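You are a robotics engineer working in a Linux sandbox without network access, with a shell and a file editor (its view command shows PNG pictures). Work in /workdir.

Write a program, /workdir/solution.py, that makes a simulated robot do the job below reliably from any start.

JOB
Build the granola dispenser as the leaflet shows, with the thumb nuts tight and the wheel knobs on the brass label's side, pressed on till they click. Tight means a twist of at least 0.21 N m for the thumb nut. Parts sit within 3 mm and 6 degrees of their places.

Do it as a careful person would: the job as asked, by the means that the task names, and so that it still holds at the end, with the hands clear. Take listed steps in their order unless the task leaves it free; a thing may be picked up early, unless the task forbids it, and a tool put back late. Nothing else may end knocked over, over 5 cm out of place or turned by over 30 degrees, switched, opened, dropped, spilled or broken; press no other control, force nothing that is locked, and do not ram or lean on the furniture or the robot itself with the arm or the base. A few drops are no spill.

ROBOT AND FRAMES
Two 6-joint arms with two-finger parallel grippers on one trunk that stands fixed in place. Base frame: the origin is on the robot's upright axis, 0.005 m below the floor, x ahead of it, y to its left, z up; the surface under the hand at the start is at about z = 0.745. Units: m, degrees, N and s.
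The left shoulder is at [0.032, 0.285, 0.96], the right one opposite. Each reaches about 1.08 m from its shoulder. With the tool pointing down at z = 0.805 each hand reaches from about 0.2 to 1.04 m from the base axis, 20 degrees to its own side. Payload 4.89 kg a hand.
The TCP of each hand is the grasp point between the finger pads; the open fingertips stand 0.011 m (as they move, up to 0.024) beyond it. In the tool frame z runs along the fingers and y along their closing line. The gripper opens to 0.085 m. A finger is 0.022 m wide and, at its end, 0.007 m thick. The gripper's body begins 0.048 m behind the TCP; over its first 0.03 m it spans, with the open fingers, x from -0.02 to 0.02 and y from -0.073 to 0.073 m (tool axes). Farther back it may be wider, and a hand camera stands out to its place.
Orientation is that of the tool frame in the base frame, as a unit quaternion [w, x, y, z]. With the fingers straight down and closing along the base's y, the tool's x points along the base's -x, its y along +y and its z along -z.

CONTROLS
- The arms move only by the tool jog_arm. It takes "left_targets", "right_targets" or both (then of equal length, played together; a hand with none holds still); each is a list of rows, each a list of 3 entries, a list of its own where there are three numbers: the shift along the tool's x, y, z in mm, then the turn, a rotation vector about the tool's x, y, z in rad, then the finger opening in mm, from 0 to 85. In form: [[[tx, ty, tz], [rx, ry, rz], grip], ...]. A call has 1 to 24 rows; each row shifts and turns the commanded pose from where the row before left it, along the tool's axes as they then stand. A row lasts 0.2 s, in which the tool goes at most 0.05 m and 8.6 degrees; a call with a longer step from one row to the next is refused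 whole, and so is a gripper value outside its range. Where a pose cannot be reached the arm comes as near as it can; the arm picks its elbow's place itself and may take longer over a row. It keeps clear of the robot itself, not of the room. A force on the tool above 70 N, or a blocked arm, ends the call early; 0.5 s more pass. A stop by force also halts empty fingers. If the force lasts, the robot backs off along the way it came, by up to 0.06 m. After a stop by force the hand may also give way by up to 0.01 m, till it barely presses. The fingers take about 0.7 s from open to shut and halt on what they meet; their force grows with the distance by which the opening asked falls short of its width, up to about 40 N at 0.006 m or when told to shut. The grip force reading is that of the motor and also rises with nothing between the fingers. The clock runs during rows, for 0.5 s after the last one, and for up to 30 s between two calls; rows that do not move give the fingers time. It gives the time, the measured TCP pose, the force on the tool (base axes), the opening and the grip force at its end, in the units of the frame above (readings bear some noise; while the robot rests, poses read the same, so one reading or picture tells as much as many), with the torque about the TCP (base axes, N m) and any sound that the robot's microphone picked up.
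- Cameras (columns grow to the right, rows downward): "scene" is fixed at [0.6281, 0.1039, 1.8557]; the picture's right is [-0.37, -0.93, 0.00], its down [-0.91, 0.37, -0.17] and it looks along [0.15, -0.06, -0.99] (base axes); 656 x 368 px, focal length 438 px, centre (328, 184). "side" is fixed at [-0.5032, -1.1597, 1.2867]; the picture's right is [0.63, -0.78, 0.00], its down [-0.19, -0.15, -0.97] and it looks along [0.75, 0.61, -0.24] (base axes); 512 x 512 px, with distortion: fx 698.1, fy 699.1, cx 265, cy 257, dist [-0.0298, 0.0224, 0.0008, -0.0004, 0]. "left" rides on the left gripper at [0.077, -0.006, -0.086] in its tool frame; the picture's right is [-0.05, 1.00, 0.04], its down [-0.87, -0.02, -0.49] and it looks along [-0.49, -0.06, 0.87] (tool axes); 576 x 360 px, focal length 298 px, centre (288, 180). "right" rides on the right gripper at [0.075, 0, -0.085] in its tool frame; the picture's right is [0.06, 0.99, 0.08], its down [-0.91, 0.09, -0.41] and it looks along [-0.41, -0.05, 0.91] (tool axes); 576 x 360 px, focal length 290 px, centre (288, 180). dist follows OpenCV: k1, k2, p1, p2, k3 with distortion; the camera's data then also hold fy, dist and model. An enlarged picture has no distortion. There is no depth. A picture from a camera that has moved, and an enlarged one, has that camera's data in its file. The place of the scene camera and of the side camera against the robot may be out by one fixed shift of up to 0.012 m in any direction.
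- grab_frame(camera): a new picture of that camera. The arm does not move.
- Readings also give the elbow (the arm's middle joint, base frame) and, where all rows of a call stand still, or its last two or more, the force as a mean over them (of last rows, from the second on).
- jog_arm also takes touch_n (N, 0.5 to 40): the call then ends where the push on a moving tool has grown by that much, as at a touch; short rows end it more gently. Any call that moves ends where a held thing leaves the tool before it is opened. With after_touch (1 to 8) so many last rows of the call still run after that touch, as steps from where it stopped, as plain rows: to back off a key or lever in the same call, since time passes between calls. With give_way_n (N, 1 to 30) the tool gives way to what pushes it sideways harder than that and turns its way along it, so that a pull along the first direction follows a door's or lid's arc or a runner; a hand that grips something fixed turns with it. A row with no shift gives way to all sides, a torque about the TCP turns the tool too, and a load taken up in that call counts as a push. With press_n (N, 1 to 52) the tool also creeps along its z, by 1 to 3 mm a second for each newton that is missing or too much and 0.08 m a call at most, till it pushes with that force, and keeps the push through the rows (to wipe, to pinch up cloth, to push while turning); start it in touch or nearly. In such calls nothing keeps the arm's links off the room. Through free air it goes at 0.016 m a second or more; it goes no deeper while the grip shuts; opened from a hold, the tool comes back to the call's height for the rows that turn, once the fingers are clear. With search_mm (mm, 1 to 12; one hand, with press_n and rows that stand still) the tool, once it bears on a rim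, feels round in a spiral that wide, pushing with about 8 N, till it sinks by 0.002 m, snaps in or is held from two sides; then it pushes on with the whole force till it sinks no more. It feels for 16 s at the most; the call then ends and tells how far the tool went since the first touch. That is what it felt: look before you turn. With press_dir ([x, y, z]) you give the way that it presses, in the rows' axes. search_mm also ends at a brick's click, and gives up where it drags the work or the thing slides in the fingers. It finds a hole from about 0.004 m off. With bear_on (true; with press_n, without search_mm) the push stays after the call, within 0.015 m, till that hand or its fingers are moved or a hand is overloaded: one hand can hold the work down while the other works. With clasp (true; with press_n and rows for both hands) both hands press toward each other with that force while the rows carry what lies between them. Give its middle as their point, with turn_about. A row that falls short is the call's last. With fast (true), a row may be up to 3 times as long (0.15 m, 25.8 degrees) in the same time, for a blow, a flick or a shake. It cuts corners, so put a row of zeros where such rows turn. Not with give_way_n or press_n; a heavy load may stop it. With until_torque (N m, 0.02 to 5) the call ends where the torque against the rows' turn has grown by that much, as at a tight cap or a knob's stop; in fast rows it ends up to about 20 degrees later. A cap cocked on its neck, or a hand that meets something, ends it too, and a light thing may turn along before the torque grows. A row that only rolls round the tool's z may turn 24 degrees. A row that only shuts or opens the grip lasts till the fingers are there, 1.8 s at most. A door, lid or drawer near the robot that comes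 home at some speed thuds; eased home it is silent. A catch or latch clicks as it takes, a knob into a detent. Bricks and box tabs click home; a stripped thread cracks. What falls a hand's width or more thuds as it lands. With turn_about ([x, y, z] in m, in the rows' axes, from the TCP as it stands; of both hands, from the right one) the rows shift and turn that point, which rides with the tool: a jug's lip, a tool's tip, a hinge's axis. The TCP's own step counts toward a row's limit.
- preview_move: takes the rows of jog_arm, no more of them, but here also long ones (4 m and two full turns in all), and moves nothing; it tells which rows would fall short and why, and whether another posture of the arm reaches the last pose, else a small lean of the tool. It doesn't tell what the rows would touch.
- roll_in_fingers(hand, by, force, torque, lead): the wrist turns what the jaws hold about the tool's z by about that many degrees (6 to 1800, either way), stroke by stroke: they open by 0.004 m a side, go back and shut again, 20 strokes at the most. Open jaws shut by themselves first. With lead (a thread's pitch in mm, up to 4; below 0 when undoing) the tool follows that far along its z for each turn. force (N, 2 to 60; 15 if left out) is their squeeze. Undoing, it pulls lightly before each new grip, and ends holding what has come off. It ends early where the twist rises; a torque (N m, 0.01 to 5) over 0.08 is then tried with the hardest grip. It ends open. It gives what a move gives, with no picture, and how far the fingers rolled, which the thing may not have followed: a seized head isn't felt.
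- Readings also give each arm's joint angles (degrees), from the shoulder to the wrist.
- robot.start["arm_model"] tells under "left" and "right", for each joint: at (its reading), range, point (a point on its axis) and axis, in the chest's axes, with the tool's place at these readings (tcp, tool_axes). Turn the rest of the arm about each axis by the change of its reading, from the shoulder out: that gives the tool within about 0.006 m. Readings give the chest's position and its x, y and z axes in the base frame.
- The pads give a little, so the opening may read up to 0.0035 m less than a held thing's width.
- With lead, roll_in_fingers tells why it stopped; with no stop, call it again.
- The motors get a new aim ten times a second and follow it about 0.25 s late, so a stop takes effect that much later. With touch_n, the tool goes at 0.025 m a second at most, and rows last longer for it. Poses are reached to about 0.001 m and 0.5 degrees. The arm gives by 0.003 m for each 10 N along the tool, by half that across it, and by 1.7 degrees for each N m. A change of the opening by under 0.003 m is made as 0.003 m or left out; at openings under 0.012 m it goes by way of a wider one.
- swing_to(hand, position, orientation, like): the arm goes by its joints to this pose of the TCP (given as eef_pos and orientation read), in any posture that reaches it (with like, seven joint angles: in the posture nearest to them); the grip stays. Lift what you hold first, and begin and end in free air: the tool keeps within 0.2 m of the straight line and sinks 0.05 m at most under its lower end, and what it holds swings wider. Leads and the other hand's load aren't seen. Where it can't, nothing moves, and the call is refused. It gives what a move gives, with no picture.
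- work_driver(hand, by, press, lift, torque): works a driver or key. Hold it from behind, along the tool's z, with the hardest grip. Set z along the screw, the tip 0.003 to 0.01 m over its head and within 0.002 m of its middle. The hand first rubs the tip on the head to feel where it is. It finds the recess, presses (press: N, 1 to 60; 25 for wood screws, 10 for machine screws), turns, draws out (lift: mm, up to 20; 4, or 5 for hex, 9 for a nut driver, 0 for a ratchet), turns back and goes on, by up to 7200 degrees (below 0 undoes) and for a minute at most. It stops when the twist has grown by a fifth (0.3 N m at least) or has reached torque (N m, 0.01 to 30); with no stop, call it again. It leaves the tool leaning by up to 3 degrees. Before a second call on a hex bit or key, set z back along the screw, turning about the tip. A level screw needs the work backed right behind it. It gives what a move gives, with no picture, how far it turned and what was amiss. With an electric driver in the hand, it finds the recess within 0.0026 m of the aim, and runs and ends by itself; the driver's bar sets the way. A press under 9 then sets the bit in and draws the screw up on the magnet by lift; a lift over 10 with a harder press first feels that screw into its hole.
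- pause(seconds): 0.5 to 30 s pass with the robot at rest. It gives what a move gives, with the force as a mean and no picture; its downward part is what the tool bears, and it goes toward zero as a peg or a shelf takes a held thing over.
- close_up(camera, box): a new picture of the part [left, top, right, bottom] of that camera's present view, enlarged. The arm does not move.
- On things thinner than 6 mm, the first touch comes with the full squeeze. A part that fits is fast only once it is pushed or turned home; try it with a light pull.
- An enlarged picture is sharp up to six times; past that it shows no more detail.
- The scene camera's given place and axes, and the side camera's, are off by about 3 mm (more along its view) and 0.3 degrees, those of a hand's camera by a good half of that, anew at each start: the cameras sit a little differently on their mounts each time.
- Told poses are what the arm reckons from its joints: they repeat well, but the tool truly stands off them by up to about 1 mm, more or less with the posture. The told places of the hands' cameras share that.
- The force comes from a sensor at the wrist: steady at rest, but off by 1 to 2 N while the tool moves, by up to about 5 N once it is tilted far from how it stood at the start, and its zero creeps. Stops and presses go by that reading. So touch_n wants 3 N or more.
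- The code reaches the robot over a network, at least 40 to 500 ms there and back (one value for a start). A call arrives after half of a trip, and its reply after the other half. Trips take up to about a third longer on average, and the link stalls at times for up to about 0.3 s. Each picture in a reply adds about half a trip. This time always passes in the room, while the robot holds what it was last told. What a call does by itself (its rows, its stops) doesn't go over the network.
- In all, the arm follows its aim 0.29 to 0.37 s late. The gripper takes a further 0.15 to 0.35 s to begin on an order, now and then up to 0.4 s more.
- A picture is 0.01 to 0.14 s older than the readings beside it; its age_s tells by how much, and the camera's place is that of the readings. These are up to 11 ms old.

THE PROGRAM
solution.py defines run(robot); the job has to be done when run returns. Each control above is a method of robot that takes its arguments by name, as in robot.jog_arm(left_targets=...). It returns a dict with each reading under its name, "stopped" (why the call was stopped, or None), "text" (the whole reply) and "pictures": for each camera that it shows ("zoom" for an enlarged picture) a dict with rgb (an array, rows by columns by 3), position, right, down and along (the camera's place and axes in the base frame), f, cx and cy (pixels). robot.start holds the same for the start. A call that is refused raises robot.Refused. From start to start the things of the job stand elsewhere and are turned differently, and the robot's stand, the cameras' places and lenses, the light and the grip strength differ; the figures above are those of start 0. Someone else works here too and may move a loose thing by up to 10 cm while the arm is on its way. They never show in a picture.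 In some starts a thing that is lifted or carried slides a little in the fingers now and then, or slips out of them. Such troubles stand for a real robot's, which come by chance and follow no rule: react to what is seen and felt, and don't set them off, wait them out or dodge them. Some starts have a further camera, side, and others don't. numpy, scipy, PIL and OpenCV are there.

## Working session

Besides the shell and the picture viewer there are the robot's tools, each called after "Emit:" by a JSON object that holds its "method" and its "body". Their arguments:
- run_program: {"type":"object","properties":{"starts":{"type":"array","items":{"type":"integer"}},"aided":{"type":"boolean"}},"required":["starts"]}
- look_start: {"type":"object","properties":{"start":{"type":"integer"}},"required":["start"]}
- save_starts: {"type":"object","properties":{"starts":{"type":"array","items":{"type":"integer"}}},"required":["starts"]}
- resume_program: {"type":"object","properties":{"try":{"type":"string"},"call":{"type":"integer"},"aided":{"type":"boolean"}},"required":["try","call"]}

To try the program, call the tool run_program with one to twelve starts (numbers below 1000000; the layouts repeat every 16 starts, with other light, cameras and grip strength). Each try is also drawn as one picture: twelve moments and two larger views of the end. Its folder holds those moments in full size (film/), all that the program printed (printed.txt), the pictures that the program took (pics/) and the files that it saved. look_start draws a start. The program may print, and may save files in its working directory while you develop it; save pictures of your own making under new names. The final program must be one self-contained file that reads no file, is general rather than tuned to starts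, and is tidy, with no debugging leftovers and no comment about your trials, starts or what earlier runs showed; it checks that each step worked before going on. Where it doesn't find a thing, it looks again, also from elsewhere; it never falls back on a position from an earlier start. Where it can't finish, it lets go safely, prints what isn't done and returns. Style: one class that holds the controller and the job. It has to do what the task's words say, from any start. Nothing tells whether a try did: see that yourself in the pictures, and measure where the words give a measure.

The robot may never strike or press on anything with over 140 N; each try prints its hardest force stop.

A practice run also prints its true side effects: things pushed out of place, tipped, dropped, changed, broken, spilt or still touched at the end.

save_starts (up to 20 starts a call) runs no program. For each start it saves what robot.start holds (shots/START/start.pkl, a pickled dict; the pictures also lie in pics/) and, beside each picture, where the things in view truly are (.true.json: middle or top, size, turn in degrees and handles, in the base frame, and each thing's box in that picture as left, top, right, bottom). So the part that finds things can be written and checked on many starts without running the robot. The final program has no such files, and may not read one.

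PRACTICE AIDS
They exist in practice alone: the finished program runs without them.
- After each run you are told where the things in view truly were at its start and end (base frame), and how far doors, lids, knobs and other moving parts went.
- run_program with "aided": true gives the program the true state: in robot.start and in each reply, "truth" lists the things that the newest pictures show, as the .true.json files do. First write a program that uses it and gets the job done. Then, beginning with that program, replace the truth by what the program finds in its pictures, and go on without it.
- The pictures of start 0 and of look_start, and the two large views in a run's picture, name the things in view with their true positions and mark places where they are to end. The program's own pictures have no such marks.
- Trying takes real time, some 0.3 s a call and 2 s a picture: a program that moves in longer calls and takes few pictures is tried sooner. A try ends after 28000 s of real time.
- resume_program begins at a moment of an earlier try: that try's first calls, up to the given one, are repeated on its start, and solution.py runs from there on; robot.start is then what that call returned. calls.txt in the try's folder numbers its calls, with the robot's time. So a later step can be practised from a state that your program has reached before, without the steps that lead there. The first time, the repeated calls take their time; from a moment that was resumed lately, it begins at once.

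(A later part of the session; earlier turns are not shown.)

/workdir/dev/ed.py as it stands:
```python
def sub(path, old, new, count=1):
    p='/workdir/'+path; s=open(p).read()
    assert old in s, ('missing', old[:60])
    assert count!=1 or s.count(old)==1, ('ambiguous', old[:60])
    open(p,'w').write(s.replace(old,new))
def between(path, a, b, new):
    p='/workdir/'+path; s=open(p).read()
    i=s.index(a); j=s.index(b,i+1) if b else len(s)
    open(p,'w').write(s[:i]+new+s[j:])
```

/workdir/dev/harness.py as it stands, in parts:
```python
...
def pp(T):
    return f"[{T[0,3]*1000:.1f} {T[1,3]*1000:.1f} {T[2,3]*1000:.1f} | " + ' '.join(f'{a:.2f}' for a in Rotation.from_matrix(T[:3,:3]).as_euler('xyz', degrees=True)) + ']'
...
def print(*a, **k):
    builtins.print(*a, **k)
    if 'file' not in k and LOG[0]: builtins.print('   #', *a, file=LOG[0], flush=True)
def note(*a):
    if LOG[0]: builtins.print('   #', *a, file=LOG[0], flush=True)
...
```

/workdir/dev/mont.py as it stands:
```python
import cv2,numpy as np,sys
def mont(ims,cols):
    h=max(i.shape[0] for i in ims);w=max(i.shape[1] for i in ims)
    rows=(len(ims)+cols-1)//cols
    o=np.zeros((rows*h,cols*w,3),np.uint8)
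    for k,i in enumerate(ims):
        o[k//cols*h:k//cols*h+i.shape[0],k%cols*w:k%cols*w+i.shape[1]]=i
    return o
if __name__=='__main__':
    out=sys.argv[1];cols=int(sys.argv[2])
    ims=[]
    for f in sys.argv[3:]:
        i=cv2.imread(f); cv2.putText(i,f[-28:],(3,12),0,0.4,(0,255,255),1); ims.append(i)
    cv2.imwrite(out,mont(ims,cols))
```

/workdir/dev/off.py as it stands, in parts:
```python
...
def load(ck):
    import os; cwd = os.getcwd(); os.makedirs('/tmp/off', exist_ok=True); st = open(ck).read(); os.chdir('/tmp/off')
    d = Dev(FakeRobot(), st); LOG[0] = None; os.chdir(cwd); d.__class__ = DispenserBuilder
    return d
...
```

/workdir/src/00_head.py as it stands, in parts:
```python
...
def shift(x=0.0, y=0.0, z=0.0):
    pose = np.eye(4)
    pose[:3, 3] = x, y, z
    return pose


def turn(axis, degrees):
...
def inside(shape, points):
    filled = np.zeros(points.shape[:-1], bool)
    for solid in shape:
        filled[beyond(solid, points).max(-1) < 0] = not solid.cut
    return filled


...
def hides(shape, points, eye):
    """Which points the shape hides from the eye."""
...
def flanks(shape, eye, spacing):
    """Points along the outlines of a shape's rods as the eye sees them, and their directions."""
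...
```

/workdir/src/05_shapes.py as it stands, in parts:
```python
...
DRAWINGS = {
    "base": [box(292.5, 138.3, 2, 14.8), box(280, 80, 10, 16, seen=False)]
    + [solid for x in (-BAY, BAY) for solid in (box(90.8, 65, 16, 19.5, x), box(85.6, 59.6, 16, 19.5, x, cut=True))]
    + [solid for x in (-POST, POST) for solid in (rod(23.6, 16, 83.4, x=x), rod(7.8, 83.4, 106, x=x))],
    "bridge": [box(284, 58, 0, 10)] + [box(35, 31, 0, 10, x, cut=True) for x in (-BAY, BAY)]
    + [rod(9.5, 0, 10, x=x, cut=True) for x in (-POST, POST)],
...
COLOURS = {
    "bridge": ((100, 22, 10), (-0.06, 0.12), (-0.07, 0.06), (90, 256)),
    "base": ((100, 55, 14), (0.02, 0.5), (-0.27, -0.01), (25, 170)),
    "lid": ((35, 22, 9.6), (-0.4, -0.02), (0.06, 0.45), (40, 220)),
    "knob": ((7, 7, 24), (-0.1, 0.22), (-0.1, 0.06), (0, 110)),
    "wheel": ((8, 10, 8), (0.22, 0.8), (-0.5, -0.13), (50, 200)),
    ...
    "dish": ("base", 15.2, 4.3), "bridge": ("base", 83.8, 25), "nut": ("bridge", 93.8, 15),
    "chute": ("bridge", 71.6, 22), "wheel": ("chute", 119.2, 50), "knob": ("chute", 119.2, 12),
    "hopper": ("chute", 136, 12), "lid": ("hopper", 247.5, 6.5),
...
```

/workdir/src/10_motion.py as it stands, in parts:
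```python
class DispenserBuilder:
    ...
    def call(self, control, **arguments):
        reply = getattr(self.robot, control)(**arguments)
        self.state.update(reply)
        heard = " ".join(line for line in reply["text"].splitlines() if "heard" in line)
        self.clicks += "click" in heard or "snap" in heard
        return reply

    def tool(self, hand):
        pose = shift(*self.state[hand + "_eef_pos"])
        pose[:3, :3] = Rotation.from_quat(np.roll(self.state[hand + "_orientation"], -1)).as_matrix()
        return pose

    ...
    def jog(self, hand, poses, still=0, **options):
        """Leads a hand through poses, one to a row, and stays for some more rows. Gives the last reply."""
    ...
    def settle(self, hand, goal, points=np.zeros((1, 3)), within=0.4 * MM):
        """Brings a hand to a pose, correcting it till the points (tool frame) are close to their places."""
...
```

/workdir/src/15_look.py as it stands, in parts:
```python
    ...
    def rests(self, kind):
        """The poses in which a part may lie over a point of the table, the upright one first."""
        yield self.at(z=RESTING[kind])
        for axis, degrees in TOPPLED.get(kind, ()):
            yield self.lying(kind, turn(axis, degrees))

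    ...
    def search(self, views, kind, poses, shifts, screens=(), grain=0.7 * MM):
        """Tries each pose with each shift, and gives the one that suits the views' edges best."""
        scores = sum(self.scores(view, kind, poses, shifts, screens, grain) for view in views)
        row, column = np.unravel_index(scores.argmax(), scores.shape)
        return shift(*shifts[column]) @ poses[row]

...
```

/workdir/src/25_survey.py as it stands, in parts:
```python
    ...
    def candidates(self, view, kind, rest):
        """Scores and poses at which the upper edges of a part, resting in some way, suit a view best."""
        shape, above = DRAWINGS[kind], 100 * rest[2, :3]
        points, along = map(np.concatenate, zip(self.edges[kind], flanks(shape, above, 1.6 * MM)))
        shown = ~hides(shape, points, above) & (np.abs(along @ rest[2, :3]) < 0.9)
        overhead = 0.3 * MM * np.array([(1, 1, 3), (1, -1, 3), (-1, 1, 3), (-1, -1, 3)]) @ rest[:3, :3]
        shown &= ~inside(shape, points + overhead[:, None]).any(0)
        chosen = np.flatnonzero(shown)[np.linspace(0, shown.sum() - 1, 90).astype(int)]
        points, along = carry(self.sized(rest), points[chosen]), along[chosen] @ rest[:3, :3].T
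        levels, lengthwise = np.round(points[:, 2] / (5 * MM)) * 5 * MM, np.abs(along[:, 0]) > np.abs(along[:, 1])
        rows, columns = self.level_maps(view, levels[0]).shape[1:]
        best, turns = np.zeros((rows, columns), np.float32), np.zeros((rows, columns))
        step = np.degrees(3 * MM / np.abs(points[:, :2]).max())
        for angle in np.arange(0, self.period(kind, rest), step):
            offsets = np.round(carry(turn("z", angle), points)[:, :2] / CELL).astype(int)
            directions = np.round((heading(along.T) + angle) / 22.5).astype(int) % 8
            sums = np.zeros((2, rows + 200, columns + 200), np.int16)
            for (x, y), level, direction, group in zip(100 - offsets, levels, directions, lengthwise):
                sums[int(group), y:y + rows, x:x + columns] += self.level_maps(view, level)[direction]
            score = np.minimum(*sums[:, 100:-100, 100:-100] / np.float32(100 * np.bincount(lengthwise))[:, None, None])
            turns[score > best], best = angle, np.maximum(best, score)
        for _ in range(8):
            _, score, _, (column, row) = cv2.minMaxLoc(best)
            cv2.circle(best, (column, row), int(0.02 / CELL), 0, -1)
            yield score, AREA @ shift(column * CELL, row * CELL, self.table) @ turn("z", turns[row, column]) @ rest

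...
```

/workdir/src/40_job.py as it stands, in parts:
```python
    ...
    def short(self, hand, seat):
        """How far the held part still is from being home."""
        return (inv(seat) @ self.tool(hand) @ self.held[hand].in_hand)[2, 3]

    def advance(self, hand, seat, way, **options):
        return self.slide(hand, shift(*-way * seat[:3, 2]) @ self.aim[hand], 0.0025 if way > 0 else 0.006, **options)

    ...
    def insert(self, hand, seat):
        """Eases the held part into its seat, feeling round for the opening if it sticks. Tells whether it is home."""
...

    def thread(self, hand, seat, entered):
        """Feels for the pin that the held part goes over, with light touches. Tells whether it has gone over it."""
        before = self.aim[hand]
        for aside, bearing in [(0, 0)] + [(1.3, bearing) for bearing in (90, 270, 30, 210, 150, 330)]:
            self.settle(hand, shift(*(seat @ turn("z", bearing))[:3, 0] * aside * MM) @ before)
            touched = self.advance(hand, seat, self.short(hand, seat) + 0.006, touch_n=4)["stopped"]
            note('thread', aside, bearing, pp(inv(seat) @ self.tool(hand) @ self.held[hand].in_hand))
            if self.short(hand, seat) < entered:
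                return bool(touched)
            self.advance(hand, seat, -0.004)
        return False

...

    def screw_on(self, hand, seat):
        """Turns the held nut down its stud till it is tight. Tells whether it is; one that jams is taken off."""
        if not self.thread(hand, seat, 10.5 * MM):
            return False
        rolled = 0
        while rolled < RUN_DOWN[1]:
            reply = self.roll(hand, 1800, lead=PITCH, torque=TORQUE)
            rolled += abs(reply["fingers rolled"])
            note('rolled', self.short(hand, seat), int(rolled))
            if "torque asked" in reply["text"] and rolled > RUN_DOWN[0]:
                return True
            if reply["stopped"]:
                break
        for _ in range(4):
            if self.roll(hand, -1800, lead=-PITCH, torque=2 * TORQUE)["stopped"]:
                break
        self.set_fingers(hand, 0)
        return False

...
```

Emit:
{"method": "resume_program", "body": {"try": "038_start119", "call": 465, "aided": true}}

```text
start 119: the program crashed; ended at 1553 s after 38 calls; force stops 0; side effects: gd hopper1 is still touched; picture: runs/050_start119/film.png
truly, at the start (base frame, m): granola dispenser base middle [0.817, 0.15, 0.799], turned -79.0 degrees; bridge plate middle [0.654, 0.105, 0.752], turned -69.0 degrees; crumb dish middle [0.616, 0.385, 0.755], turned -31.0 degrees; granola chute middle [0.782, 0.493, 0.784], turned -138.0 degrees; portion wheel middle [0.722, 0.386, 0.766], turned -79.0 degrees; granola hopper middle [0.905, 0.315, 0.804], turned -46.0 degrees; hopper lid middle [0.733, 0.611, 0.76], turned -89.0 degrees; crumb dish middle [0.915, -0.096, 0.755], turned 155.0 degrees; granola chute middle [0.998, -0.163, 0.784], turned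 51.0 degrees; portion wheel middle [0.88, -0.242, 0.766], turned -110.0 degrees; granola hopper middle [1.055, 0.011, 0.804], turned -159.0 degrees; hopper lid middle [1.013, 0.197, 0.76], turned -24.0 degrees; thumb nut middle [0.803, 0.383, 0.755], turned 105.0 degrees; wheel knob middle [0.817, -0.26, 0.759], turned 179.0 degrees; thumb nut middle [0.587, 0.46, 0.755], turned -120.0 degrees; wheel knob middle [0.797, -0.084, 0.759], turned 73.0 degrees
truly, at the end (base frame, m): granola dispenser base middle [0.817, 0.15, 0.799], turned -79.0 degrees; bridge plate middle [0.816, 0.15, 0.833], turned -79.0 degrees; crumb dish middle [0.826, 0.103, 0.77], turned -79.0 degrees; granola chute middle [0.826, 0.102, 0.853], turned -79.0 degrees; portion wheel middle [0.8, 0.197, 0.862], turned -78.0 degrees; granola hopper middle [0.826, 0.103, 0.934], turned -79.0 degrees; hopper lid middle [0.733, 0.611, 0.76], turned -89.0 degrees; crumb dish middle [0.808, 0.199, 0.77], turned 101.0 degrees; granola chute middle [0.808, 0.198, 0.853], turned 101.0 degrees; portion wheel middle [0.818, 0.101, 0.862], turned -79.0 degrees; granola hopper middle [0.635, 0.178, 1.106], turned -160.0 degrees; hopper lid middle [0.619, 0.32, 0.76], turned 0.0 degrees; thumb nut middle [0.84, 0.032, 0.845], turned 74.0 degrees; wheel knob middle [0.768, 0.19, 0.862], turned 102.0 degrees; thumb nut middle [0.794, 0.269, 0.845], turned -134.0 degrees; wheel knob middle [0.786, 0.095, 0.862], turned -79.0 degrees
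0 1244.5 [0.6104, 0.1682, 0.9211] [-2.0, -2.9, -0.6] 0.0557 38.1 None
1 1254.7 [0.6097, 0.1685, 1.1596] [-1.9, -2.5, -0.7] 0.0557 38.3 None
2 1264.9 [0.6101, 0.1681, 0.9199] [-1.4, -2.8, -0.8] 0.0557 38.7 None
3 1275.1 [0.6103, 0.1688, 1.1595] [-2.0, -2.5, -1.3] 0.0557 38.2 None
4 1285.5 [0.6104, 0.1682, 0.9185] [-1.5, -2.4, -0.1] 0.0557 38.1 None
5 1295.8 [0.61, 0.169, 1.1595] [-2.1, -2.7, -0.8] 0.0557 38.0 None
6 1306.2 [0.61, 0.1685, 0.9181] [-2.1, -2.5, -0.2] 0.0557 38.2 None
7 1316.5 [0.6099, 0.1691, 1.1599] [-1.6, -2.5, -1.2] 0.0557 38.7 None
8 1327.0 [0.6104, 0.1686, 0.9158] [-2.2, -2.3, -1.0] 0.0557 38.7 None
9 1337.5 [0.6103, 0.1687, 1.1597] [-1.6, -2.4, -1.0] 0.0557 38.2 None
10 1348.0 [0.6104, 0.1684, 0.9145] [-1.8, -2.8, -0.5] 0.0557 38.4 None
11 1358.4 [0.6101, 0.1691, 1.1597] [-1.3, -2.7, -1.8] 0.0557 38.3 None
12 1368.9 [0.61, 0.1684, 0.9138] [-1.8, -2.2, -0.7] 0.0557 38.8 None
13 1379.4 [0.6093, 0.1694, 1.1596] [-1.6, -2.6, -0.9] 0.0557 38.5 None
14 1390.0 [0.61, 0.1683, 0.9119] [-1.4, -2.6, -1.2] 0.0557 38.9 None
15 1400.7 [0.6098, 0.1686, 1.1598] [-1.4, -3.0, -1.1] 0.0557 38.7 None
16 1411.3 [0.6111, 0.1688, 0.9109] [-1.6, -2.9, -0.1] 0.0557 37.7 None
17 1421.9 [0.61, 0.169, 1.16] [-1.9, -3.0, -1.3] 0.0557 38.1 None
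18 1432.7 [0.6101, 0.1684, 0.9093] [-1.9, -3.0, -0.2] 0.0557 38.6 None
19 1443.5 [0.61, 0.1687, 1.1603] [-1.7, -3.5, -1.5] 0.0557 38.9 None
20 1454.2 [0.6104, 0.1682, 0.9075] [-1.8, -2.6, -0.5] 0.0557 38.4 None
21 1465.0 [0.6098, 0.1688, 1.1595] [-1.6, -3.2, -0.8] 0.0557 38.5 None
22 1475.7 [0.6096, 0.1682, 0.9062] [-1.7, -3.3, -0.3] 0.0557 38.6 None
23 1486.5 [0.6094, 0.1687, 1.1602] [-1.6, -2.3, -1.0] 0.0557 37.9 None
24 1497.4 [0.611, 0.1684, 0.9052] [-2.2, -2.5, -0.3] 0.0557 38.6 None
25 1508.3 [0.6096, 0.1687, 1.1603] [-1.3, -2.5, -1.4] 0.0557 38.6 None
26 1519.2 [0.6109, 0.1687, 0.9042] [-1.2, -3.1, -0.7] 0.0557 39.2 None
27 1530.1 [0.6103, 0.1685, 1.1598] [-1.7, -2.4, -1.2] 0.0557 38.7 None
28 1541.2 [0.61, 0.1688, 0.9025] [-1.8, -2.9, -0.7] 0.0557 38.8 None
29 1552.2 [0.6099, 0.1692, 1.1602] [-1.7, -2.9, -1.0] 0.0557 38.0 None
[[0.826, 0.103, 0.934], [0.635, 0.178, 1.106]]
[[0.826, 0.103, 0.934], [0.635, 0.178, 1.106]]
[[0.826, 0.103, 0.934], [0.635, 0.178, 1.106]]
[[0.826, 0.103, 0.934], [0.635, 0.178, 1.106]]
[[0.826, 0.103, 0.934], [0.635, 0.178, 1.106]]
[[0.826, 0.103, 0.934], [0.635, 0.178, 1.106]]
[[0.826, 0.103, 0.934], [0.635, 0.178, 1.106]]
[[0.826, 0.103, 0.934], [0.635, 0.178, 1.106]]
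probe only
```

```bash
cd /workdir && cat > solution.py <<'E'
import numpy as np
def run(robot):
    p0 = np.array(robot.start["right_eef_pos"]) + [-0.0007, 0, 0]; cur = np.array(robot.pause(seconds=0.5)["right_eef_pos"])
    def go(goal, step, still=0, **k):
        nonlocal cur
        d = (goal - cur) * 1000 * [-1, 1, -1]
        n = int(np.linalg.norm(d) / step) + 1
        r = robot.jog_arm(right_targets=[[(d / n).tolist(), [0, 0, 0], 0]] * n + [[[0, 0, 0], [0, 0, 0], 0]] * still, **k)
        cur = np.array(r["right_eef_pos"]); return r
    def s(r): return f'{((np.array(r["right_eef_pos"]) - p0) * 1000).round(1)} {(np.array(r["right_ft_force"]) - r0["right_ft_force"]).round(1)}'
    for dx, dy in [(0, 0), (.7, 0), (0, .7), (0, -.7), (-.7, 0), (1.2, 0), (0, 1.2), (0, -1.2), (-1.2, 0), (1.8, 0), (0, 1.8), (2.5, 0), (0, 0)]:
        go(cur + [0, 0, .005], 6)
        r0 = go(p0 + [dx / 1000, dy / 1000, .007], 15, 2)
        r0 = go(p0 + [dx / 1000, dy / 1000, .007], 15, 1)
        r = go(cur - [0, 0, .024], 2.5, touch_n=4)
        r1 = robot.pause(seconds=0.5); cur = np.array(r1["right_eef_pos"])
        r2 = go(cur, 1, 6, press_n=5)
        r3 = robot.pause(seconds=0.5); cur = np.array(r3["right_eef_pos"])
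        print(dx, dy, s(r0)[:17], '|', s(r), '|', s(r1), '|', s(r2), '|', s(r3))
    robot.grab_frame(camera="right")
    raise SystemExit("probe only")
E
```

```text
(no output)
```

Emit:
{"method": "resume_program", "body": {"try": "038_start115", "call": 206}}

```text
start 115: the program crashed; ended at 770 s after 93 calls; force stops 0; side effects: gd nut1 is still touched; picture: runs/051_start115/film.png
truly, at the start (base frame, m): granola dispenser base middle [0.941, -0.336, 0.786], turned 0.0 degrees; bridge plate middle [0.721, -0.189, 0.738], turned -100.0 degrees; crumb dish middle [0.742, 0.03, 0.741], turned -24.0 degrees; granola chute middle [0.964, -0.19, 0.771], turned -5.0 degrees; portion wheel middle [0.917, 0.089, 0.752], turned -128.0 degrees; granola hopper middle [0.919, -0.087, 0.792], turned -159.0 degrees; hopper lid middle [0.907, 0.225, 0.747], turned -25.0 degrees; crumb dish middle [0.635, -0.518, 0.741], turned -147.0 degrees; granola chute middle [0.586, -0.637, 0.771], turned 87.0 degrees; portion wheel middle [0.72, -0.617, 0.752], turned -72.0 degrees; granola hopper middle [0.935, -0.629, 0.792], turned -68.0 degrees; hopper lid middle [0.785, -0.508, 0.747], turned 18.0 degrees; thumb nut middle [0.818, 0.024, 0.741], turned -55.0 degrees; wheel knob middle [0.727, -0.675, 0.745], turned -124.0 degrees; thumb nut middle [0.934, -0.762, 0.741], turned 49.0 degrees; wheel knob middle [0.825, -0.058, 0.745], turned -71.0 degrees
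truly, at the end (base frame, m): granola dispenser base middle [0.794, -0.338, 0.786], turned 0.0 degrees; bridge plate middle [0.793, -0.338, 0.822], turned -180.0 degrees; crumb dish middle [0.845, -0.337, 0.757], turned 1.0 degrees; granola chute middle [0.964, -0.19, 0.771], turned -5.0 degrees; portion wheel middle [0.917, 0.089, 0.752], turned -128.0 degrees; granola hopper middle [0.919, -0.087, 0.792], turned -159.0 degrees; hopper lid middle [0.907, 0.225, 0.747], turned -25.0 degrees; crumb dish middle [0.743, -0.338, 0.757], turned -180.0 degrees; granola chute middle [0.586, -0.637, 0.771], turned 87.0 degrees; portion wheel middle [0.72, -0.617, 0.752], turned -72.0 degrees; granola hopper middle [0.935, -0.629, 0.792], turned -68.0 degrees; hopper lid middle [0.785, -0.508, 0.747], turned 18.0 degrees; thumb nut middle [0.919, -0.337, 0.834], turned 100.0 degrees; wheel knob middle [0.727, -0.675, 0.745], turned -124.0 degrees; thumb nut middle [0.669, -0.338, 0.842], turned 76.0 degrees; wheel knob middle [0.825, -0.058, 0.745], turned -71.0 degrees
0 0 [0.  0.2 7.2] [0. | [ 0.1  0.  -1.6] [ 0.2 -0.2  1.4] | [ 0.1  0.  -1.6] [-0.5  2.8  0.9] | [ 0.1 -0.1 -1.6] [-0.9 -0.2  5.9] | [ 0.1 -0.1 -1.6] [-0.6  0.1  5.6]
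0.7 0 [0.2 0.  6.7] [0. | [ 0.3  0.1 -1.9] [ 0.1 -0.1  2.2] | [ 0.3  0.1 -1.9] [ 0.5 -0.3  1.3] | [ 0.3  0.1 -1.9] [-0.1 -0.1  4. ] | [ 0.3  0.1 -1.9] [-0.1 -0.4  3.8]
0 0.7 [0.3 0.9 6.8] [0. | [0.2 0.6 2.1] [ 0.3  0.  -0.1] | [0.2 0.7 2.2] [ 0.9 -2.5  0.1] | [ 0.2  1.1 -1.9] [-0.4 -1.3  6.1] | [ 0.2  1.1 -1.9] [-0.4 -1.2  6.3]
0 -0.7 [-0.4 -0.8  7.4]  | [-0.5 -0.7  2.9] [-0.1  0.1  1.3] | [-0.5 -0.7  2.9] [-0.3  0.   1.2] | [-0.5 -0.7  2.9] [-1.3 -0.1  5.9] | [-0.5 -0.7  2.9] [-1.4 -0.1  5.8]
-0.7 0 [-0.8  0.1  7.1]  | [-0.1  0.6 -2. ] [0.8 0.3 1.7] | [-0.2  0.6 -2. ] [0.4 0.  0.9] | [-0.1  0.6 -2. ] [-1.3  2.9  5.5] | [-0.1  0.6 -2. ] [-1.5  2.6  5.7]
1.2 0 [ 0.9 -0.5  7.4]  | [ 1.1 -0.5  3.2] [ 0.2 -0.3  1.7] | [ 1.1 -0.5  3.2] [ 0.  -0.3  1. ] | [ 1.1 -0.5  3.2] [-1.1 -0.5  5.5] | [ 1.1 -0.5  3.2] [-1.  -0.6  5.4]
0 1.2 [-0.4  1.2  7.5]  | [-0.4  1.5  0.3] [0.2 0.2 0.6] | [-0.4  1.4  2.2] [-0.4  0.   0.1] | [-0.5  1.7 -1.9] [-0.7  0.4  5.7] | [-0.5  1.7 -1.9] [-0.5  0.2  5.5]
0 -1.2 [-0.7 -1.5  6.8]  | [-0.6 -1.2  3. ] [ 0.1 -0.1  1.8] | [-0.6 -1.2  3. ] [-0.2 -0.2  1.1] | [-0.6 -1.2  3. ] [-1.  -0.1  5.8] | [-0.5 -1.2  3. ] [-0.9 -0.3  5.8]
-1.2 0 [-0.8 -0.2  7.3]  | [-1.   0.7  1.7] [0.4 0.3 0.3] | [-0.9  0.8  1.9] [0.3 0.5 0.2] | [-1.   0.3 -1.9] [-0.7  1.1  5.5] | [-1.   0.3 -1.9] [-0.9  0.9  5.7]
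1.8 0 [2.4 0.3 6.6] [0. | [2.2 0.2 3. ] [0.5 0.1 1.8] | [2.2 0.2 3. ] [ 0.6 -0.2  0.9] | [2.3 0.2 3. ] [-0.8 -0.1  5.5] | [2.3 0.2 3. ] [-0.3 -0.1  5.6]
0 1.8 [0.1 1.6 7.1] [0. | [-0.2  1.6  2.8] [-0.2  0.1  1. ] | [-0.2  1.6  2.8] [-0.5  0.2  0.8] | [-0.1  1.7  2.8] [-1.2  0.1  5.6] | [-0.1  1.7  2.8] [-1.  -0.1  5.6]
2.5 0 [2.7 0.5 6.6] [0. | [2.7 0.4 2.8] [ 0.9 -0.2  1.1] | [2.7 0.4 2.8] [ 0.4 -0.1  0.6] | [2.7 0.4 2.8] [0.1 0.1 3.3] | [2.7 0.4 2.8] [ 0.1 -0.2  3.2]
0 0 [-0.4 -0.2  7.3]  | [-0.8 -0.1 -1.8] [-0.2  0.1  1.6] | [-0.8 -0.1 -1.8] [0.1 0.2 1.4] | [-0.8 -0.1 -1.8] [-1.3  0.1  5.8] | [-0.8 -0.1 -1.8] [-1.3 -0.1  5.8]
probe only
```

```bash
cd /workdir && ls dev; cat dev/off.py | head -60; python3 - <<'E'
import glob,re,numpy as np,collections
first=collections.Counter(); ok=[];bad=[]
for f in sorted(glob.glob('runs/02[89]_*/log.txt')+glob.glob('runs/03[37]_*/log.txt')):
    knob=False
    for l in open(f):
        if 'plan cost' in l: knob=' knob ' in l
        m=re.search(r'# thread (\S+) (\S+) \[(\S+) (\S+) (\S+)',l)
        if m and knob:
            a,b,x,y,z=map(float,m.groups())
            (ok if z<3.5 else bad).append((a,b,x,y,z))
            if z<3.5: first[(a,b)]+=1
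print(first); ok=np.array(ok);bad=np.array(bad)
print('ok0',ok[ok[:,0]==0][:,2:].mean(0),ok[ok[:,0]==0][:,2:].std(0)); print('ok1',ok[ok[:,0]>0][:,2:].mean(0)); print(np.sort(bad[:,4])); print(np.sort(ok[:,4])[-8:])
E
```

```text
br.py
bt.py
c1.py
ctx.sh
dims.py
dims2.py
drop.py
dz.py
ed.py
ex.py
ex2.py
final.sh
final_038.py
fing.py
full.py
g.py
g1.py
g2.py
g3.py
g4.py
g5.py
g6.py
geo.py
gr.py
harness.py
hts.py
ih.py
ins.py
j1.py
k2.py
kall.sh
kin.py
lay.pkl
lg.sh
lib0.py
me.py
mk.sh
mont.py
off.py
ortho.py
p1.py
p2.py
p3.py
p4.py
probe0.py
r.py
reach.py
ri.py
rmap.py
sab.py
sall.sh
shares.py
sizes.py
sm.py
sp.py
sp2.py
src_033
src_034pre
src_037
su.py
su2.py
syn.py
t.py
tr.py
tri.py
"""offline access to the program's code and a run's pictures"""
import glob, json, re, sys
src = ''.join(open(f).read() for f in sorted(glob.glob('/workdir/src/*.py'))) + open('/workdir/dev/harness.py').read()
exec(compile(src, 'prog', 'exec'))
class FakeRobot:
    start = {}; Refused = Exception
def load(ck):
    import os; cwd = os.getcwd(); os.makedirs('/tmp/off', exist_ok=True); st = open(ck).read(); os.chdir('/tmp/off')
    d = Dev(FakeRobot(), st); LOG[0] = None; os.chdir(cwd); d.__class__ = DispenserBuilder
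    return d
def pic_files(run):
    calls = [l.split() for l in open(run + '/log.txt') if re.match(r'\d+ (close_up|grab_frame)', l)]
    files = sorted(f for f in glob.glob(run + '/pics/*.png') if not f.split('/')[-1].startswith('000'))
    return {int(c[0]): (c[3].strip("',}"), f) for c, f in zip(calls[::-1], files[::-1])}
def picture(f):
    p = json.load(open(f[:-4] + '.json')); p['rgb'] = cv2.imread(f)[:, :, ::-1]; return p
def survey(run):
    S = pickle.load(open(run + '/survey.pkl', 'rb')); d = load(sorted(glob.glob(run + '/ck*'))[0]); d.from_truth(S['truth'])
    V = {k: SimpleNamespace(**dict(v, levels={}, image=cv2.imdecode(v['image'], 1).astype(np.float32))) for k, v in S['views'].items()}
    return d, V
def bgr(im): return np.clip(im[:, :, ::-1], 0, 255).astype(np.uint8).copy()
sys.path.insert(0, '/workdir/dev')
from mont import mont
DispenserBuilder.from_truth = Dev.from_truth
def unpack(v): return SimpleNamespace(**dict(v, levels={}, image=cv2.imdecode(v['image'], 1).astype(np.float32)))
def drop(run):
    S = pickle.load(open(run + '/drop.pkl', 'rb')); d = load(sorted(glob.glob(run + '/ck*'))[-1])
    return d, S
Counter({(0.0, 0.0): 66, (1.3, 90.0): 21})
ok0 [-0.06515152  0.41212121 -0.14090909] [0.33642164 0.29311036 0.55921408]
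ok1 [ 0.07619048  1.38571429 -0.27619048]
[ 8.5  8.5  8.6  8.8  9.1  9.1  9.2  9.4  9.4  9.4  9.4  9.5  9.5  9.5
  9.7  9.8  9.9 10.  10.3 10.3 10.5]
[0.5 0.6 0.8 0.8 0.9 0.9 0.9 0.9]
```

```bash
cd /workdir && cat src/20_fit.py
```

```text
    # -------------------------------------------------------------------------- fitting edges

    @staticmethod
    def pixels(view, local):
        """Columns and rows of points that are given in the camera's frame."""
        return view.f * local[..., :2] / np.maximum(local[..., 2:], 0.01) + view.centre

    def project(self, view, pose, points):
        """Columns and rows of points that are given in the frame of a pose."""
        return self.pixels(view, carry(inv(view.pose) @ pose, points))

    @staticmethod
    def sample(image, pixels):
        if not len(pixels):
            return np.zeros(pixels.shape[:-1] + image.shape[2:])
        flat = pixels.reshape(len(pixels), -1, 2).astype(np.float32)
        values = cv2.remap(image, flat, None, cv2.INTER_LINEAR, borderMode=cv2.BORDER_REPLICATE)
        return values.reshape(pixels.shape[:-1] + image.shape[2:])

    def sized(self, pose):
        """The pose of a drawing, with the size that the parts have at this start."""
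        return pose @ np.diag([self.scale, self.scale, self.scale, 1.0])

    def outline(self, view, kind, drawing, screens=(), margin=0.0):
        """The edge points of a part (drawing: its sized pose) that a view shows, and their directions."""
        shape = DRAWINGS[kind]
        eye = view.pose[:3, 3]
        local_eye = carry(inv(drawing), eye)
        points, along = map(np.concatenate, zip(self.edges[kind], flanks(shape, local_eye, 1.5 * MM)))
        world = carry(drawing, points)
        where = self.pixels(view, carry(inv(view.pose), world))
        shown = ((where > 3 - margin) & (where < view.size - 4 + margin)).all(1)
        shown &= np.abs((unit(points - local_eye) * along).sum(1)) < 0.97
        shown &= ~hides(shape, points, local_eye)
        for screen, pose in list(screens) + view.screens:
            shown &= ~hides(screen, carry(inv(pose), world), carry(inv(pose), eye))
        return points[shown], along[shown]

    def trace(self, view, to_camera, points, along, reach):
        """Looks to both sides of each edge point, by reach pixels, for an edge in the picture."""
        where = self.pixels(view, carry(to_camera, points))
        tangent = unit(self.pixels(view, carry(to_camera, points + MM * along)) - where)
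        normal = tangent[:, ::-1] * [1, -1]
        steps = np.arange(-np.ceil(reach) - 1.5, np.ceil(reach) + 1.6, 0.5)
        grid = (where[:, None, None] + normal[:, None, None] * steps[:, None, None]
                + tangent[:, None, None] * np.arange(-2, 3)[:, None])
        profile = self.sample(view.image, grid).mean(2)
        slope = np.linalg.norm(profile[:, 2:] - profile[:, :-2], axis=2)
        before, here, after = slope[:, :-2], slope[:, 1:-1], slope[:, 2:]
        contrast = here / (profile[:, 2:-2].mean(2) + 40)
        peak = (here >= before) & (here > after) & (contrast > 0.02)
        offset = steps[2:-2] + 0.25 * (after - before) / np.maximum(2 * here - before - after, 1e-6)
        merit = peak * np.sqrt(contrast) * np.exp(-(steps[2:-2] / reach) ** 2)
        best = np.arange(len(points)), merit.argmax(1)
        weight = peak[best] * contrast[best] / (contrast[best] + 0.05)
        return where + normal * np.where(peak[best], offset[best], 0)[:, None], normal, weight

    def fit(self, views, kind, place, spread, screens=(), reaches=(3.0, 1.5, 0.8, 0.5)):
        """Finds the numbers x for which the drawing, at the sized pose place(x), lies on the views' edges.

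        Each number is expected within its spread of zero; reaches are how far (mm) each round looks for edges.
        Gives the numbers and the share of edge points found, in the direction where that is least.
        """
        spread = np.array(spread, float)
        x, share = np.zeros(len(spread)), 0.0
        for reach in reaches:
            traced = []
            for view in views:
                to_camera = inv(view.pose) @ place(x * spread)
                points, along = self.outline(view, kind, place(x * spread), screens)
                if len(points) > 8:
                    span = max(1.5, reach * MM * view.f / np.median(carry(to_camera, points)[:, 2]))
                    found, normal, weight = self.trace(view, to_camera, points, along, span)
                    traced.append((view, points, found, normal, weight, np.full(len(points), span)))
            if not traced:
                break
            normals, weight, span = (np.concatenate([row[i] for row in traced]) for i in (3, 4, 5))

            def misses(values):
                pose = place(values * spread)
                return np.concatenate([((self.project(view, pose, points) - found) * normal).sum(1)
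                                       for view, points, found, normal, _, _ in traced])

            miss = misses(x)
            slopes = np.stack([(misses(x + 1e-3 * step) - miss) / 1e-3 for step in np.eye(len(x))], 1)
            for _ in range(6):
                trust = 0.25 * weight / (1 + (4 * miss / span) ** 2) ** 2
                stiffness = slopes.T @ (slopes * trust[:, None]) + np.eye(len(x))
                step = np.linalg.solve(stiffness, -slopes.T @ (trust * miss) - x)
                x, miss = x + step, miss + slopes @ step
            met = normals[(weight > 0) & (np.abs(miss) < np.maximum(1.0, 0.7 * span))]
            share = np.linalg.eigvals(np.linalg.solve(normals.T @ normals + np.eye(2), met.T @ met)).real.min()
        return x * spread, share
```

```bash
cd /workdir && cp -r src dev/src_038 && cat dev/ed.py && cat dev/sp2.py && ls runs/*/survey.pkl | wc -l && ls runs/*/drop.pkl; cat dev/ex2.py
```

```text
def sub(path, old, new, count=1):
    p='/workdir/'+path; s=open(p).read()
    assert old in s, ('missing', old[:60])
    assert count!=1 or s.count(old)==1, ('ambiguous', old[:60])
    open(p,'w').write(s.replace(old,new))
def between(path, a, b, new):
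    p='/workdir/'+path; s=open(p).read()
    i=s.index(a); j=s.index(b,i+1) if b else len(s)
    open(p,'w').write(s[:i]+new+s[j:])
exec(open('/workdir/dev/sp.py').read().split("if __name__")[0])
import resource
# margins: the merit of true parts, and of the best false one once the true ones are taken
for run in sorted(sum((glob.glob('/workdir/runs/'+a) for a in sys.argv[1:]),[])):
    if not glob.glob(run+'/ck*'): continue
    d,V=scene(run); true=list(d.things); d.things=[t for t in true if t.kind=='leaflet']; out=[]; t0=time.time()
    for k in COLOURS:
        TT=[t for t in true if t.kind==k]; ms=[]
        for _ in TT:
            p,m=d.spot(V,k); t=min(TT,key=lambda t:gap(t.pose,p)[0]) if p is not None else None
            ms.append('%.2f'%m+('' if t and gap(t.pose,p)[0]<.01 else '!!')); 
            if t: d.things.append(t)
        out.append(f"{k[:2]} {' '.join(ms)}/{d.spot(V,k)[1]:.2f}".replace('0.','.'))
    print(run[-11:],*out,round(time.time()-t0),resource.getrusage(0).ru_maxrss//1000,flush=True)
12
runs/026_start0/drop.pkl
runs/026_start1/drop.pkl
runs/026_start2/drop.pkl
runs/026_start4/drop.pkl
runs/026_start5/drop.pkl
exec(open('/workdir/dev/off.py').read())
cv2.setNumThreads(1)
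def note(*a): pass
rng=np.random.default_rng(0)
for run in sys.argv[1:]:
    d,S=drop(run); F=[]; OUT=[]
    r0=d.refine
    def refine(*a,**k): F.append(r0(*a,**k)); return F[-1]
    d.refine=refine
    for T,vs in S['looks']:
        k=KINDS[T['name']]
        if len(vs)<2 or k in('hopper','wheel') or (k=='chute' and T['tilt']!=90): continue
        V=[unpack(v) for v in vs]; F.clear()
        c=np.array(T['centre'])+rng.uniform(-1,1,3)*[.004,.004,.012]
        th=SimpleNamespace(kind=k,pose=shift(*c-d.middle(k,np.eye(4))))
        d.make_out(V,th); s=[]
        for P,sh in F[:-6]:
            w=np.concatenate([d.trace(v,inv(v.pose)@d.sized(P),*d.outline(v,k,d.sized(P),d.screens(th)),1.5)[2] for v in V])
            C=carry(d.sized(P),d.corners[k]); g=min(C[:,2].min()-d.table,d.room_around(np.pad(C,((0,0),(0,1))),d.standing()))
            s.append(f"{angle_between(P[:3,2],UP):.0f}: {sh:.2f} n{len(w)} e{(w-.15).sum():.0f}/{(w-.25).sum():.0f} g{g*1000:.0f}")
        builtins.print(run[-1:],k,T['tilt'],' | '.join(s),flush=True)
```

```bash
cd /workdir && nproc && cat dev/sp.py | head -20 && (for i in 103 104 105 106 107 108 109 110 111 112 113 114; do echo 037_start$i; done | xargs -P 4 -n 3 python3 dev/sp2.py | sort | grep -o "^[^ ]*\|kn [^a-z]*\|wh [^a-z]*\|nu [^a-z]*" | paste - - - - > /tmp/before.txt; cat /tmp/before.txt)
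python3 - <<'E'
import sys; sys.path.insert(0,'dev')
from ed import *
sub('src/25_survey.py','''        points, along = map(np.concatenate, zip(self.edges[kind], flanks(shape, above, 1.6 * MM)))
        shown = ~hides(shape, points, above) & (np.abs(along @ rest[2, :3]) < 0.9)
        overhead = 0.3 * MM * np.array([(1, 1, 3), (1, -1, 3), (-1, 1, 3), (-1, -1, 3)]) @ rest[:3, :3]
        shown &= ~inside(shape, points + overhead[:, None]).any(0)
''','''        overhead = 0.3 * MM * np.array([(1, 1, 3), (1, -1, 3), (-1, 1, 3), (-1, -1, 3)]) @ rest[:3, :3]
        upper = np.array(self.edges[kind])[:, ~inside(shape, self.edges[kind][0] + overhead[:, None]).any(0)]
        points, along = map(np.concatenate, zip(upper, flanks(shape, above, 1.6 * MM)))
        shown = ~hides(shape, points, above) & (np.abs(along @ rest[2, :3]) < 0.9)
''')
sub('src/10_motion.py','''            if reply["stopped"]:
                break
        self.expect''','''            if reply["stopped"]:
                self.call("pause", seconds=0.5)  # the tool runs on past a stop, and has yet to come back
                break
        self.expect''')
sub('src/05_shapes.py','"knob": ("chute", 119.2, 12)','"knob": ("chute", 119.7, 12)')
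between('src/40_job.py','    def thread(self','    def screw_on','''    def thread(self, hand, seat, entered, push=0):
        """Feels for the pin that the held part goes over, with light touches. Tells whether it has gone over it.

        A push (N) after each touch takes the part past the pin's chamfer.
        """
        before = self.aim[hand]
        for aside, bearing in [(0, 0)] + [(1.3, bearing) for bearing in (90, 270, 30, 210, 150, 330)]:
            self.settle(hand, shift(*(seat @ turn("z", bearing))[:3, 0] * aside * MM) @ before)
            touched = self.advance(hand, seat, self.short(hand, seat) + 0.006, touch_n=4)["stopped"]
            if touched and push:
                self.jog(hand, [], still=6, press_n=push)
            note('thread', aside, bearing, pp(inv(seat) @ self.tool(hand) @ self.held[hand].in_hand))
            if self.short(hand, seat) < entered:
                self.advance(hand, seat, -0.001)
                return bool(touched)
            self.advance(hand, seat, -0.005)
        return False

    def slip_on(self, hand, seat):
        """Pushes the held knob over its axle as far as it goes lightly. Tells whether it is on."""
        return self.thread(hand, seat, 3.5 * MM)

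''')
E
(for i in 103 104 105 106 107 108 109 110 111 112 113 114; do echo 037_start$i; done | xargs -P 4 -n 3 python3 dev/sp2.py | sort | grep -o "^[^ ]*\|kn [^a-z]*\|wh [^a-z]*\|nu [^a-z]*" | paste - - - - > /tmp/after.txt; echo; cat /tmp/after.txt)
python3 - <<'E'
exec(open('/workdir/dev/off.py').read())
d=load(sorted(glob.glob('/workdir/runs/037_start103/ck*'))[0])
for kind in COLOURS:
    o=[]
    for rest in d.rests(kind):
        shape, above = DRAWINGS[kind], 100 * rest[2, :3]
        overhead = 0.3 * MM * np.array([(1, 1, 3), (1, -1, 3), (-1, 1, 3), (-1, -1, 3)]) @ rest[:3, :3]
        upper = np.array(d.edges[kind])[:, ~inside(shape, d.edges[kind][0] + overhead[:, None]).any(0)]
        points, along = map(np.concatenate, zip(upper, flanks(shape, above, 1.6 * MM)))
        shown = ~hides(shape, points, above) & (np.abs(along @ rest[2, :3]) < 0.9)
        chosen = np.flatnonzero(shown)[np.linspace(0, shown.sum() - 1, 90).astype(int)]
        a=along[chosen] @ rest[:3, :3].T
        o.append(np.bincount(np.abs(a[:, 0]) > np.abs(a[:, 1]),minlength=2).tolist())
    builtins.print(kind,o)
E
```

```text
2
exec(open('/workdir/dev/off.py').read())
cv2.setNumThreads(1)
def scene(run,d=None,which=0):
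    d=d or load(sorted(glob.glob(run+'/ck*'))[0]); pf=pic_files(run)
    n=[[int(l.split()[0]) for l in open(run+'/log.txt') if "grab_frame {'camera': 'scene'" in l][which]]
    def call(c,**k):
        p=picture(pf[n[0]][1]); n[0]+=1; return dict(pictures={'zoom':p,k['camera']:p})
    d.call=call; return d,d.mosaic('scene')
def colour(d,view,kind,pose):
    half=COLOURS[kind][0]
    points = np.array([(a, b, 1) for a, b in itertools.product((-1, 0, 1), repeat=2) if a or b]) * half * MM
    r,g,b = np.median(d.sample(view.image, d.pixels(view, carry(inv(view.pose) @ d.sized(pose), points))), 0); t=r+g+b
    return (r-b)/(t+30),(g-r)/(t+30),t/3
if __name__=='__main__':
  C={}
  for run in sorted(sum((glob.glob('/workdir/runs/'+a) for a in sys.argv[1:]),[])):
    if not glob.glob(run+'/ck*'): continue
    d,V=scene(run)
    for t in d.things:
        if t.kind in COLOURS:
37_start103	kn .72 .67/.12 	wh .44 .42/.13 	nu .63 .61/.22 
37_start104	kn .73 .65/.15 	wh .44 .43/.00 	nu .69 .60/.00 
37_start105	kn .72 .69/.04 	wh .52 .39/.02 	nu .63 .59/.21 
37_start106	kn .75 .71/.16 	wh .52 .48/.14 	nu .64 .62/.00 
37_start107	kn .78 .69/.13 	wh .52 .46/.01 	nu .66 .56/.26 
37_start108	kn .71 .65/.00 	wh .50 .37/.18 	nu .58 .58/.00 
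37_start109	kn .71 .67/.23 	wh .54 .47/.05 	nu .65 .64/.16 
37_start110	kn .77 .74/.21 	wh .47 .45/.04 	nu .62 .57/.00 
37_start111	kn .74 .68/.07 	wh .57 .49/.15 	nu .68 .68/.26 
37_start112	kn .73 .71/.32 	wh .57 .50/.00 	nu .68 .66/.00 
37_start113	kn .73 .72/.17 	wh .50 .44/.00 	nu .70 .63/.00 
37_start114	kn .74 .69/.23 	wh .54 .46/.02 	nu .69 .63/.00 

37_start103	kn .72 .67/.12 	wh .40 .39/.06 	nu .63 .61/.22 
37_start104	kn .73 .65/.15 	wh .45 .41/.00 	nu .69 .60/.00 
37_start105	kn .72 .69/.04 	wh .49 .42/.01 	nu .63 .59/.21 
37_start106	kn .75 .71/.16 	wh .51 .47/.05 	nu .64 .62/.00 
37_start107	kn .78 .69/.13 	wh .49 .47/.00 	nu .66 .56/.26 
37_start108	kn .71 .65/.00 	wh .50 .39/.15 	nu .58 .58/.00 
37_start109	kn .71 .67/.23 	wh .54 .44/.04 	nu .65 .64/.16 
37_start110	kn .77 .74/.21 	wh .45 .44/.02 	nu .62 .57/.00 
37_start111	kn .74 .68/.07 	wh .58 .49/.00 	nu .68 .68/.26 
37_start112	kn .73 .71/.32 	wh .56 .51/.00 	nu .68 .66/.00 
37_start113	kn .73 .72/.17 	wh .50 .48/.00 	nu .70 .63/.00 
37_start114	kn .74 .69/.23 	wh .52 .47/.12 	nu .69 .63/.00 
bridge [[25, 65]]
base [[36, 54]]
lid [[31, 59], [33, 57]]
knob [[46, 44], [26, 64], [28, 62], [46, 44]]
wheel [[60, 30]]
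nut [[46, 44], [40, 50], [23, 67], [44, 46]]
hopper [[35, 55], [6, 84], [82, 8]]
chute [[43, 47], [54, 36], [40, 50]]
dish [[37, 53], [37, 53], [71, 19]]
```

```bash
cd /workdir && diff -r dev/src_038 src; grep -n "self.thread(" src/40_job.py; head -5 solution.py
```

```text
diff -r dev/src_038/05_shapes.py src/05_shapes.py
101c101
<     "chute": ("bridge", 71.6, 22), "wheel": ("chute", 119.2, 50), "knob": ("chute", 119.2, 12),
---
>     "chute": ("bridge", 71.6, 22), "wheel": ("chute", 119.2, 50), "knob": ("chute", 119.7, 12),
diff -r dev/src_038/10_motion.py src/10_motion.py
105a106
>                 self.call("pause", seconds=0.5)  # the tool runs on past a stop, and has yet to come back
diff -r dev/src_038/25_survey.py src/25_survey.py
38,39d37
<         points, along = map(np.concatenate, zip(self.edges[kind], flanks(shape, above, 1.6 * MM)))
<         shown = ~hides(shape, points, above) & (np.abs(along @ rest[2, :3]) < 0.9)
41c39,41
<         shown &= ~inside(shape, points + overhead[:, None]).any(0)
---
>         upper = np.array(self.edges[kind])[:, ~inside(shape, self.edges[kind][0] + overhead[:, None]).any(0)]
>         points, along = map(np.concatenate, zip(upper, flanks(shape, above, 1.6 * MM)))
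>         shown = ~hides(shape, points, above) & (np.abs(along @ rest[2, :3]) < 0.9)
diff -r dev/src_038/40_job.py src/40_job.py
198,199c198,202
<     def thread(self, hand, seat, entered):
<         """Feels for the pin that the held part goes over, with light touches. Tells whether it has gone over it."""
---
>     def thread(self, hand, seat, entered, push=0):
>         """Feels for the pin that the held part goes over, with light touches. Tells whether it has gone over it.
> 
>         A push (N) after each touch takes the part past the pin's chamfer.
>         """
203a207,208
>             if touched and push:
>                 self.jog(hand, [], still=6, press_n=push)
205a211
>                 self.advance(hand, seat, -0.001)
207c213
<             self.advance(hand, seat, -0.004)
---
>             self.advance(hand, seat, -0.005)
211,214c217,218
<         """Pushes the held knob over its axle as far as it goes lightly."""
<         done = self.thread(hand, seat, 3.5 * MM)
<         self.advance(hand, seat, -0.001)
<         return done
---
>         """Pushes the held knob over its axle as far as it goes lightly. Tells whether it is on."""
>         return self.thread(hand, seat, 3.5 * MM)
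218:        return self.thread(hand, seat, 3.5 * MM)
222:        if not self.thread(hand, seat, 10.5 * MM):
import numpy as np
def run(robot):
    p0 = np.array(robot.start["right_eef_pos"]) + [-0.0007, 0, 0]; cur = np.array(robot.pause(seconds=0.5)["right_eef_pos"])
    def go(goal, step, still=0, **k):
        nonlocal cur
```

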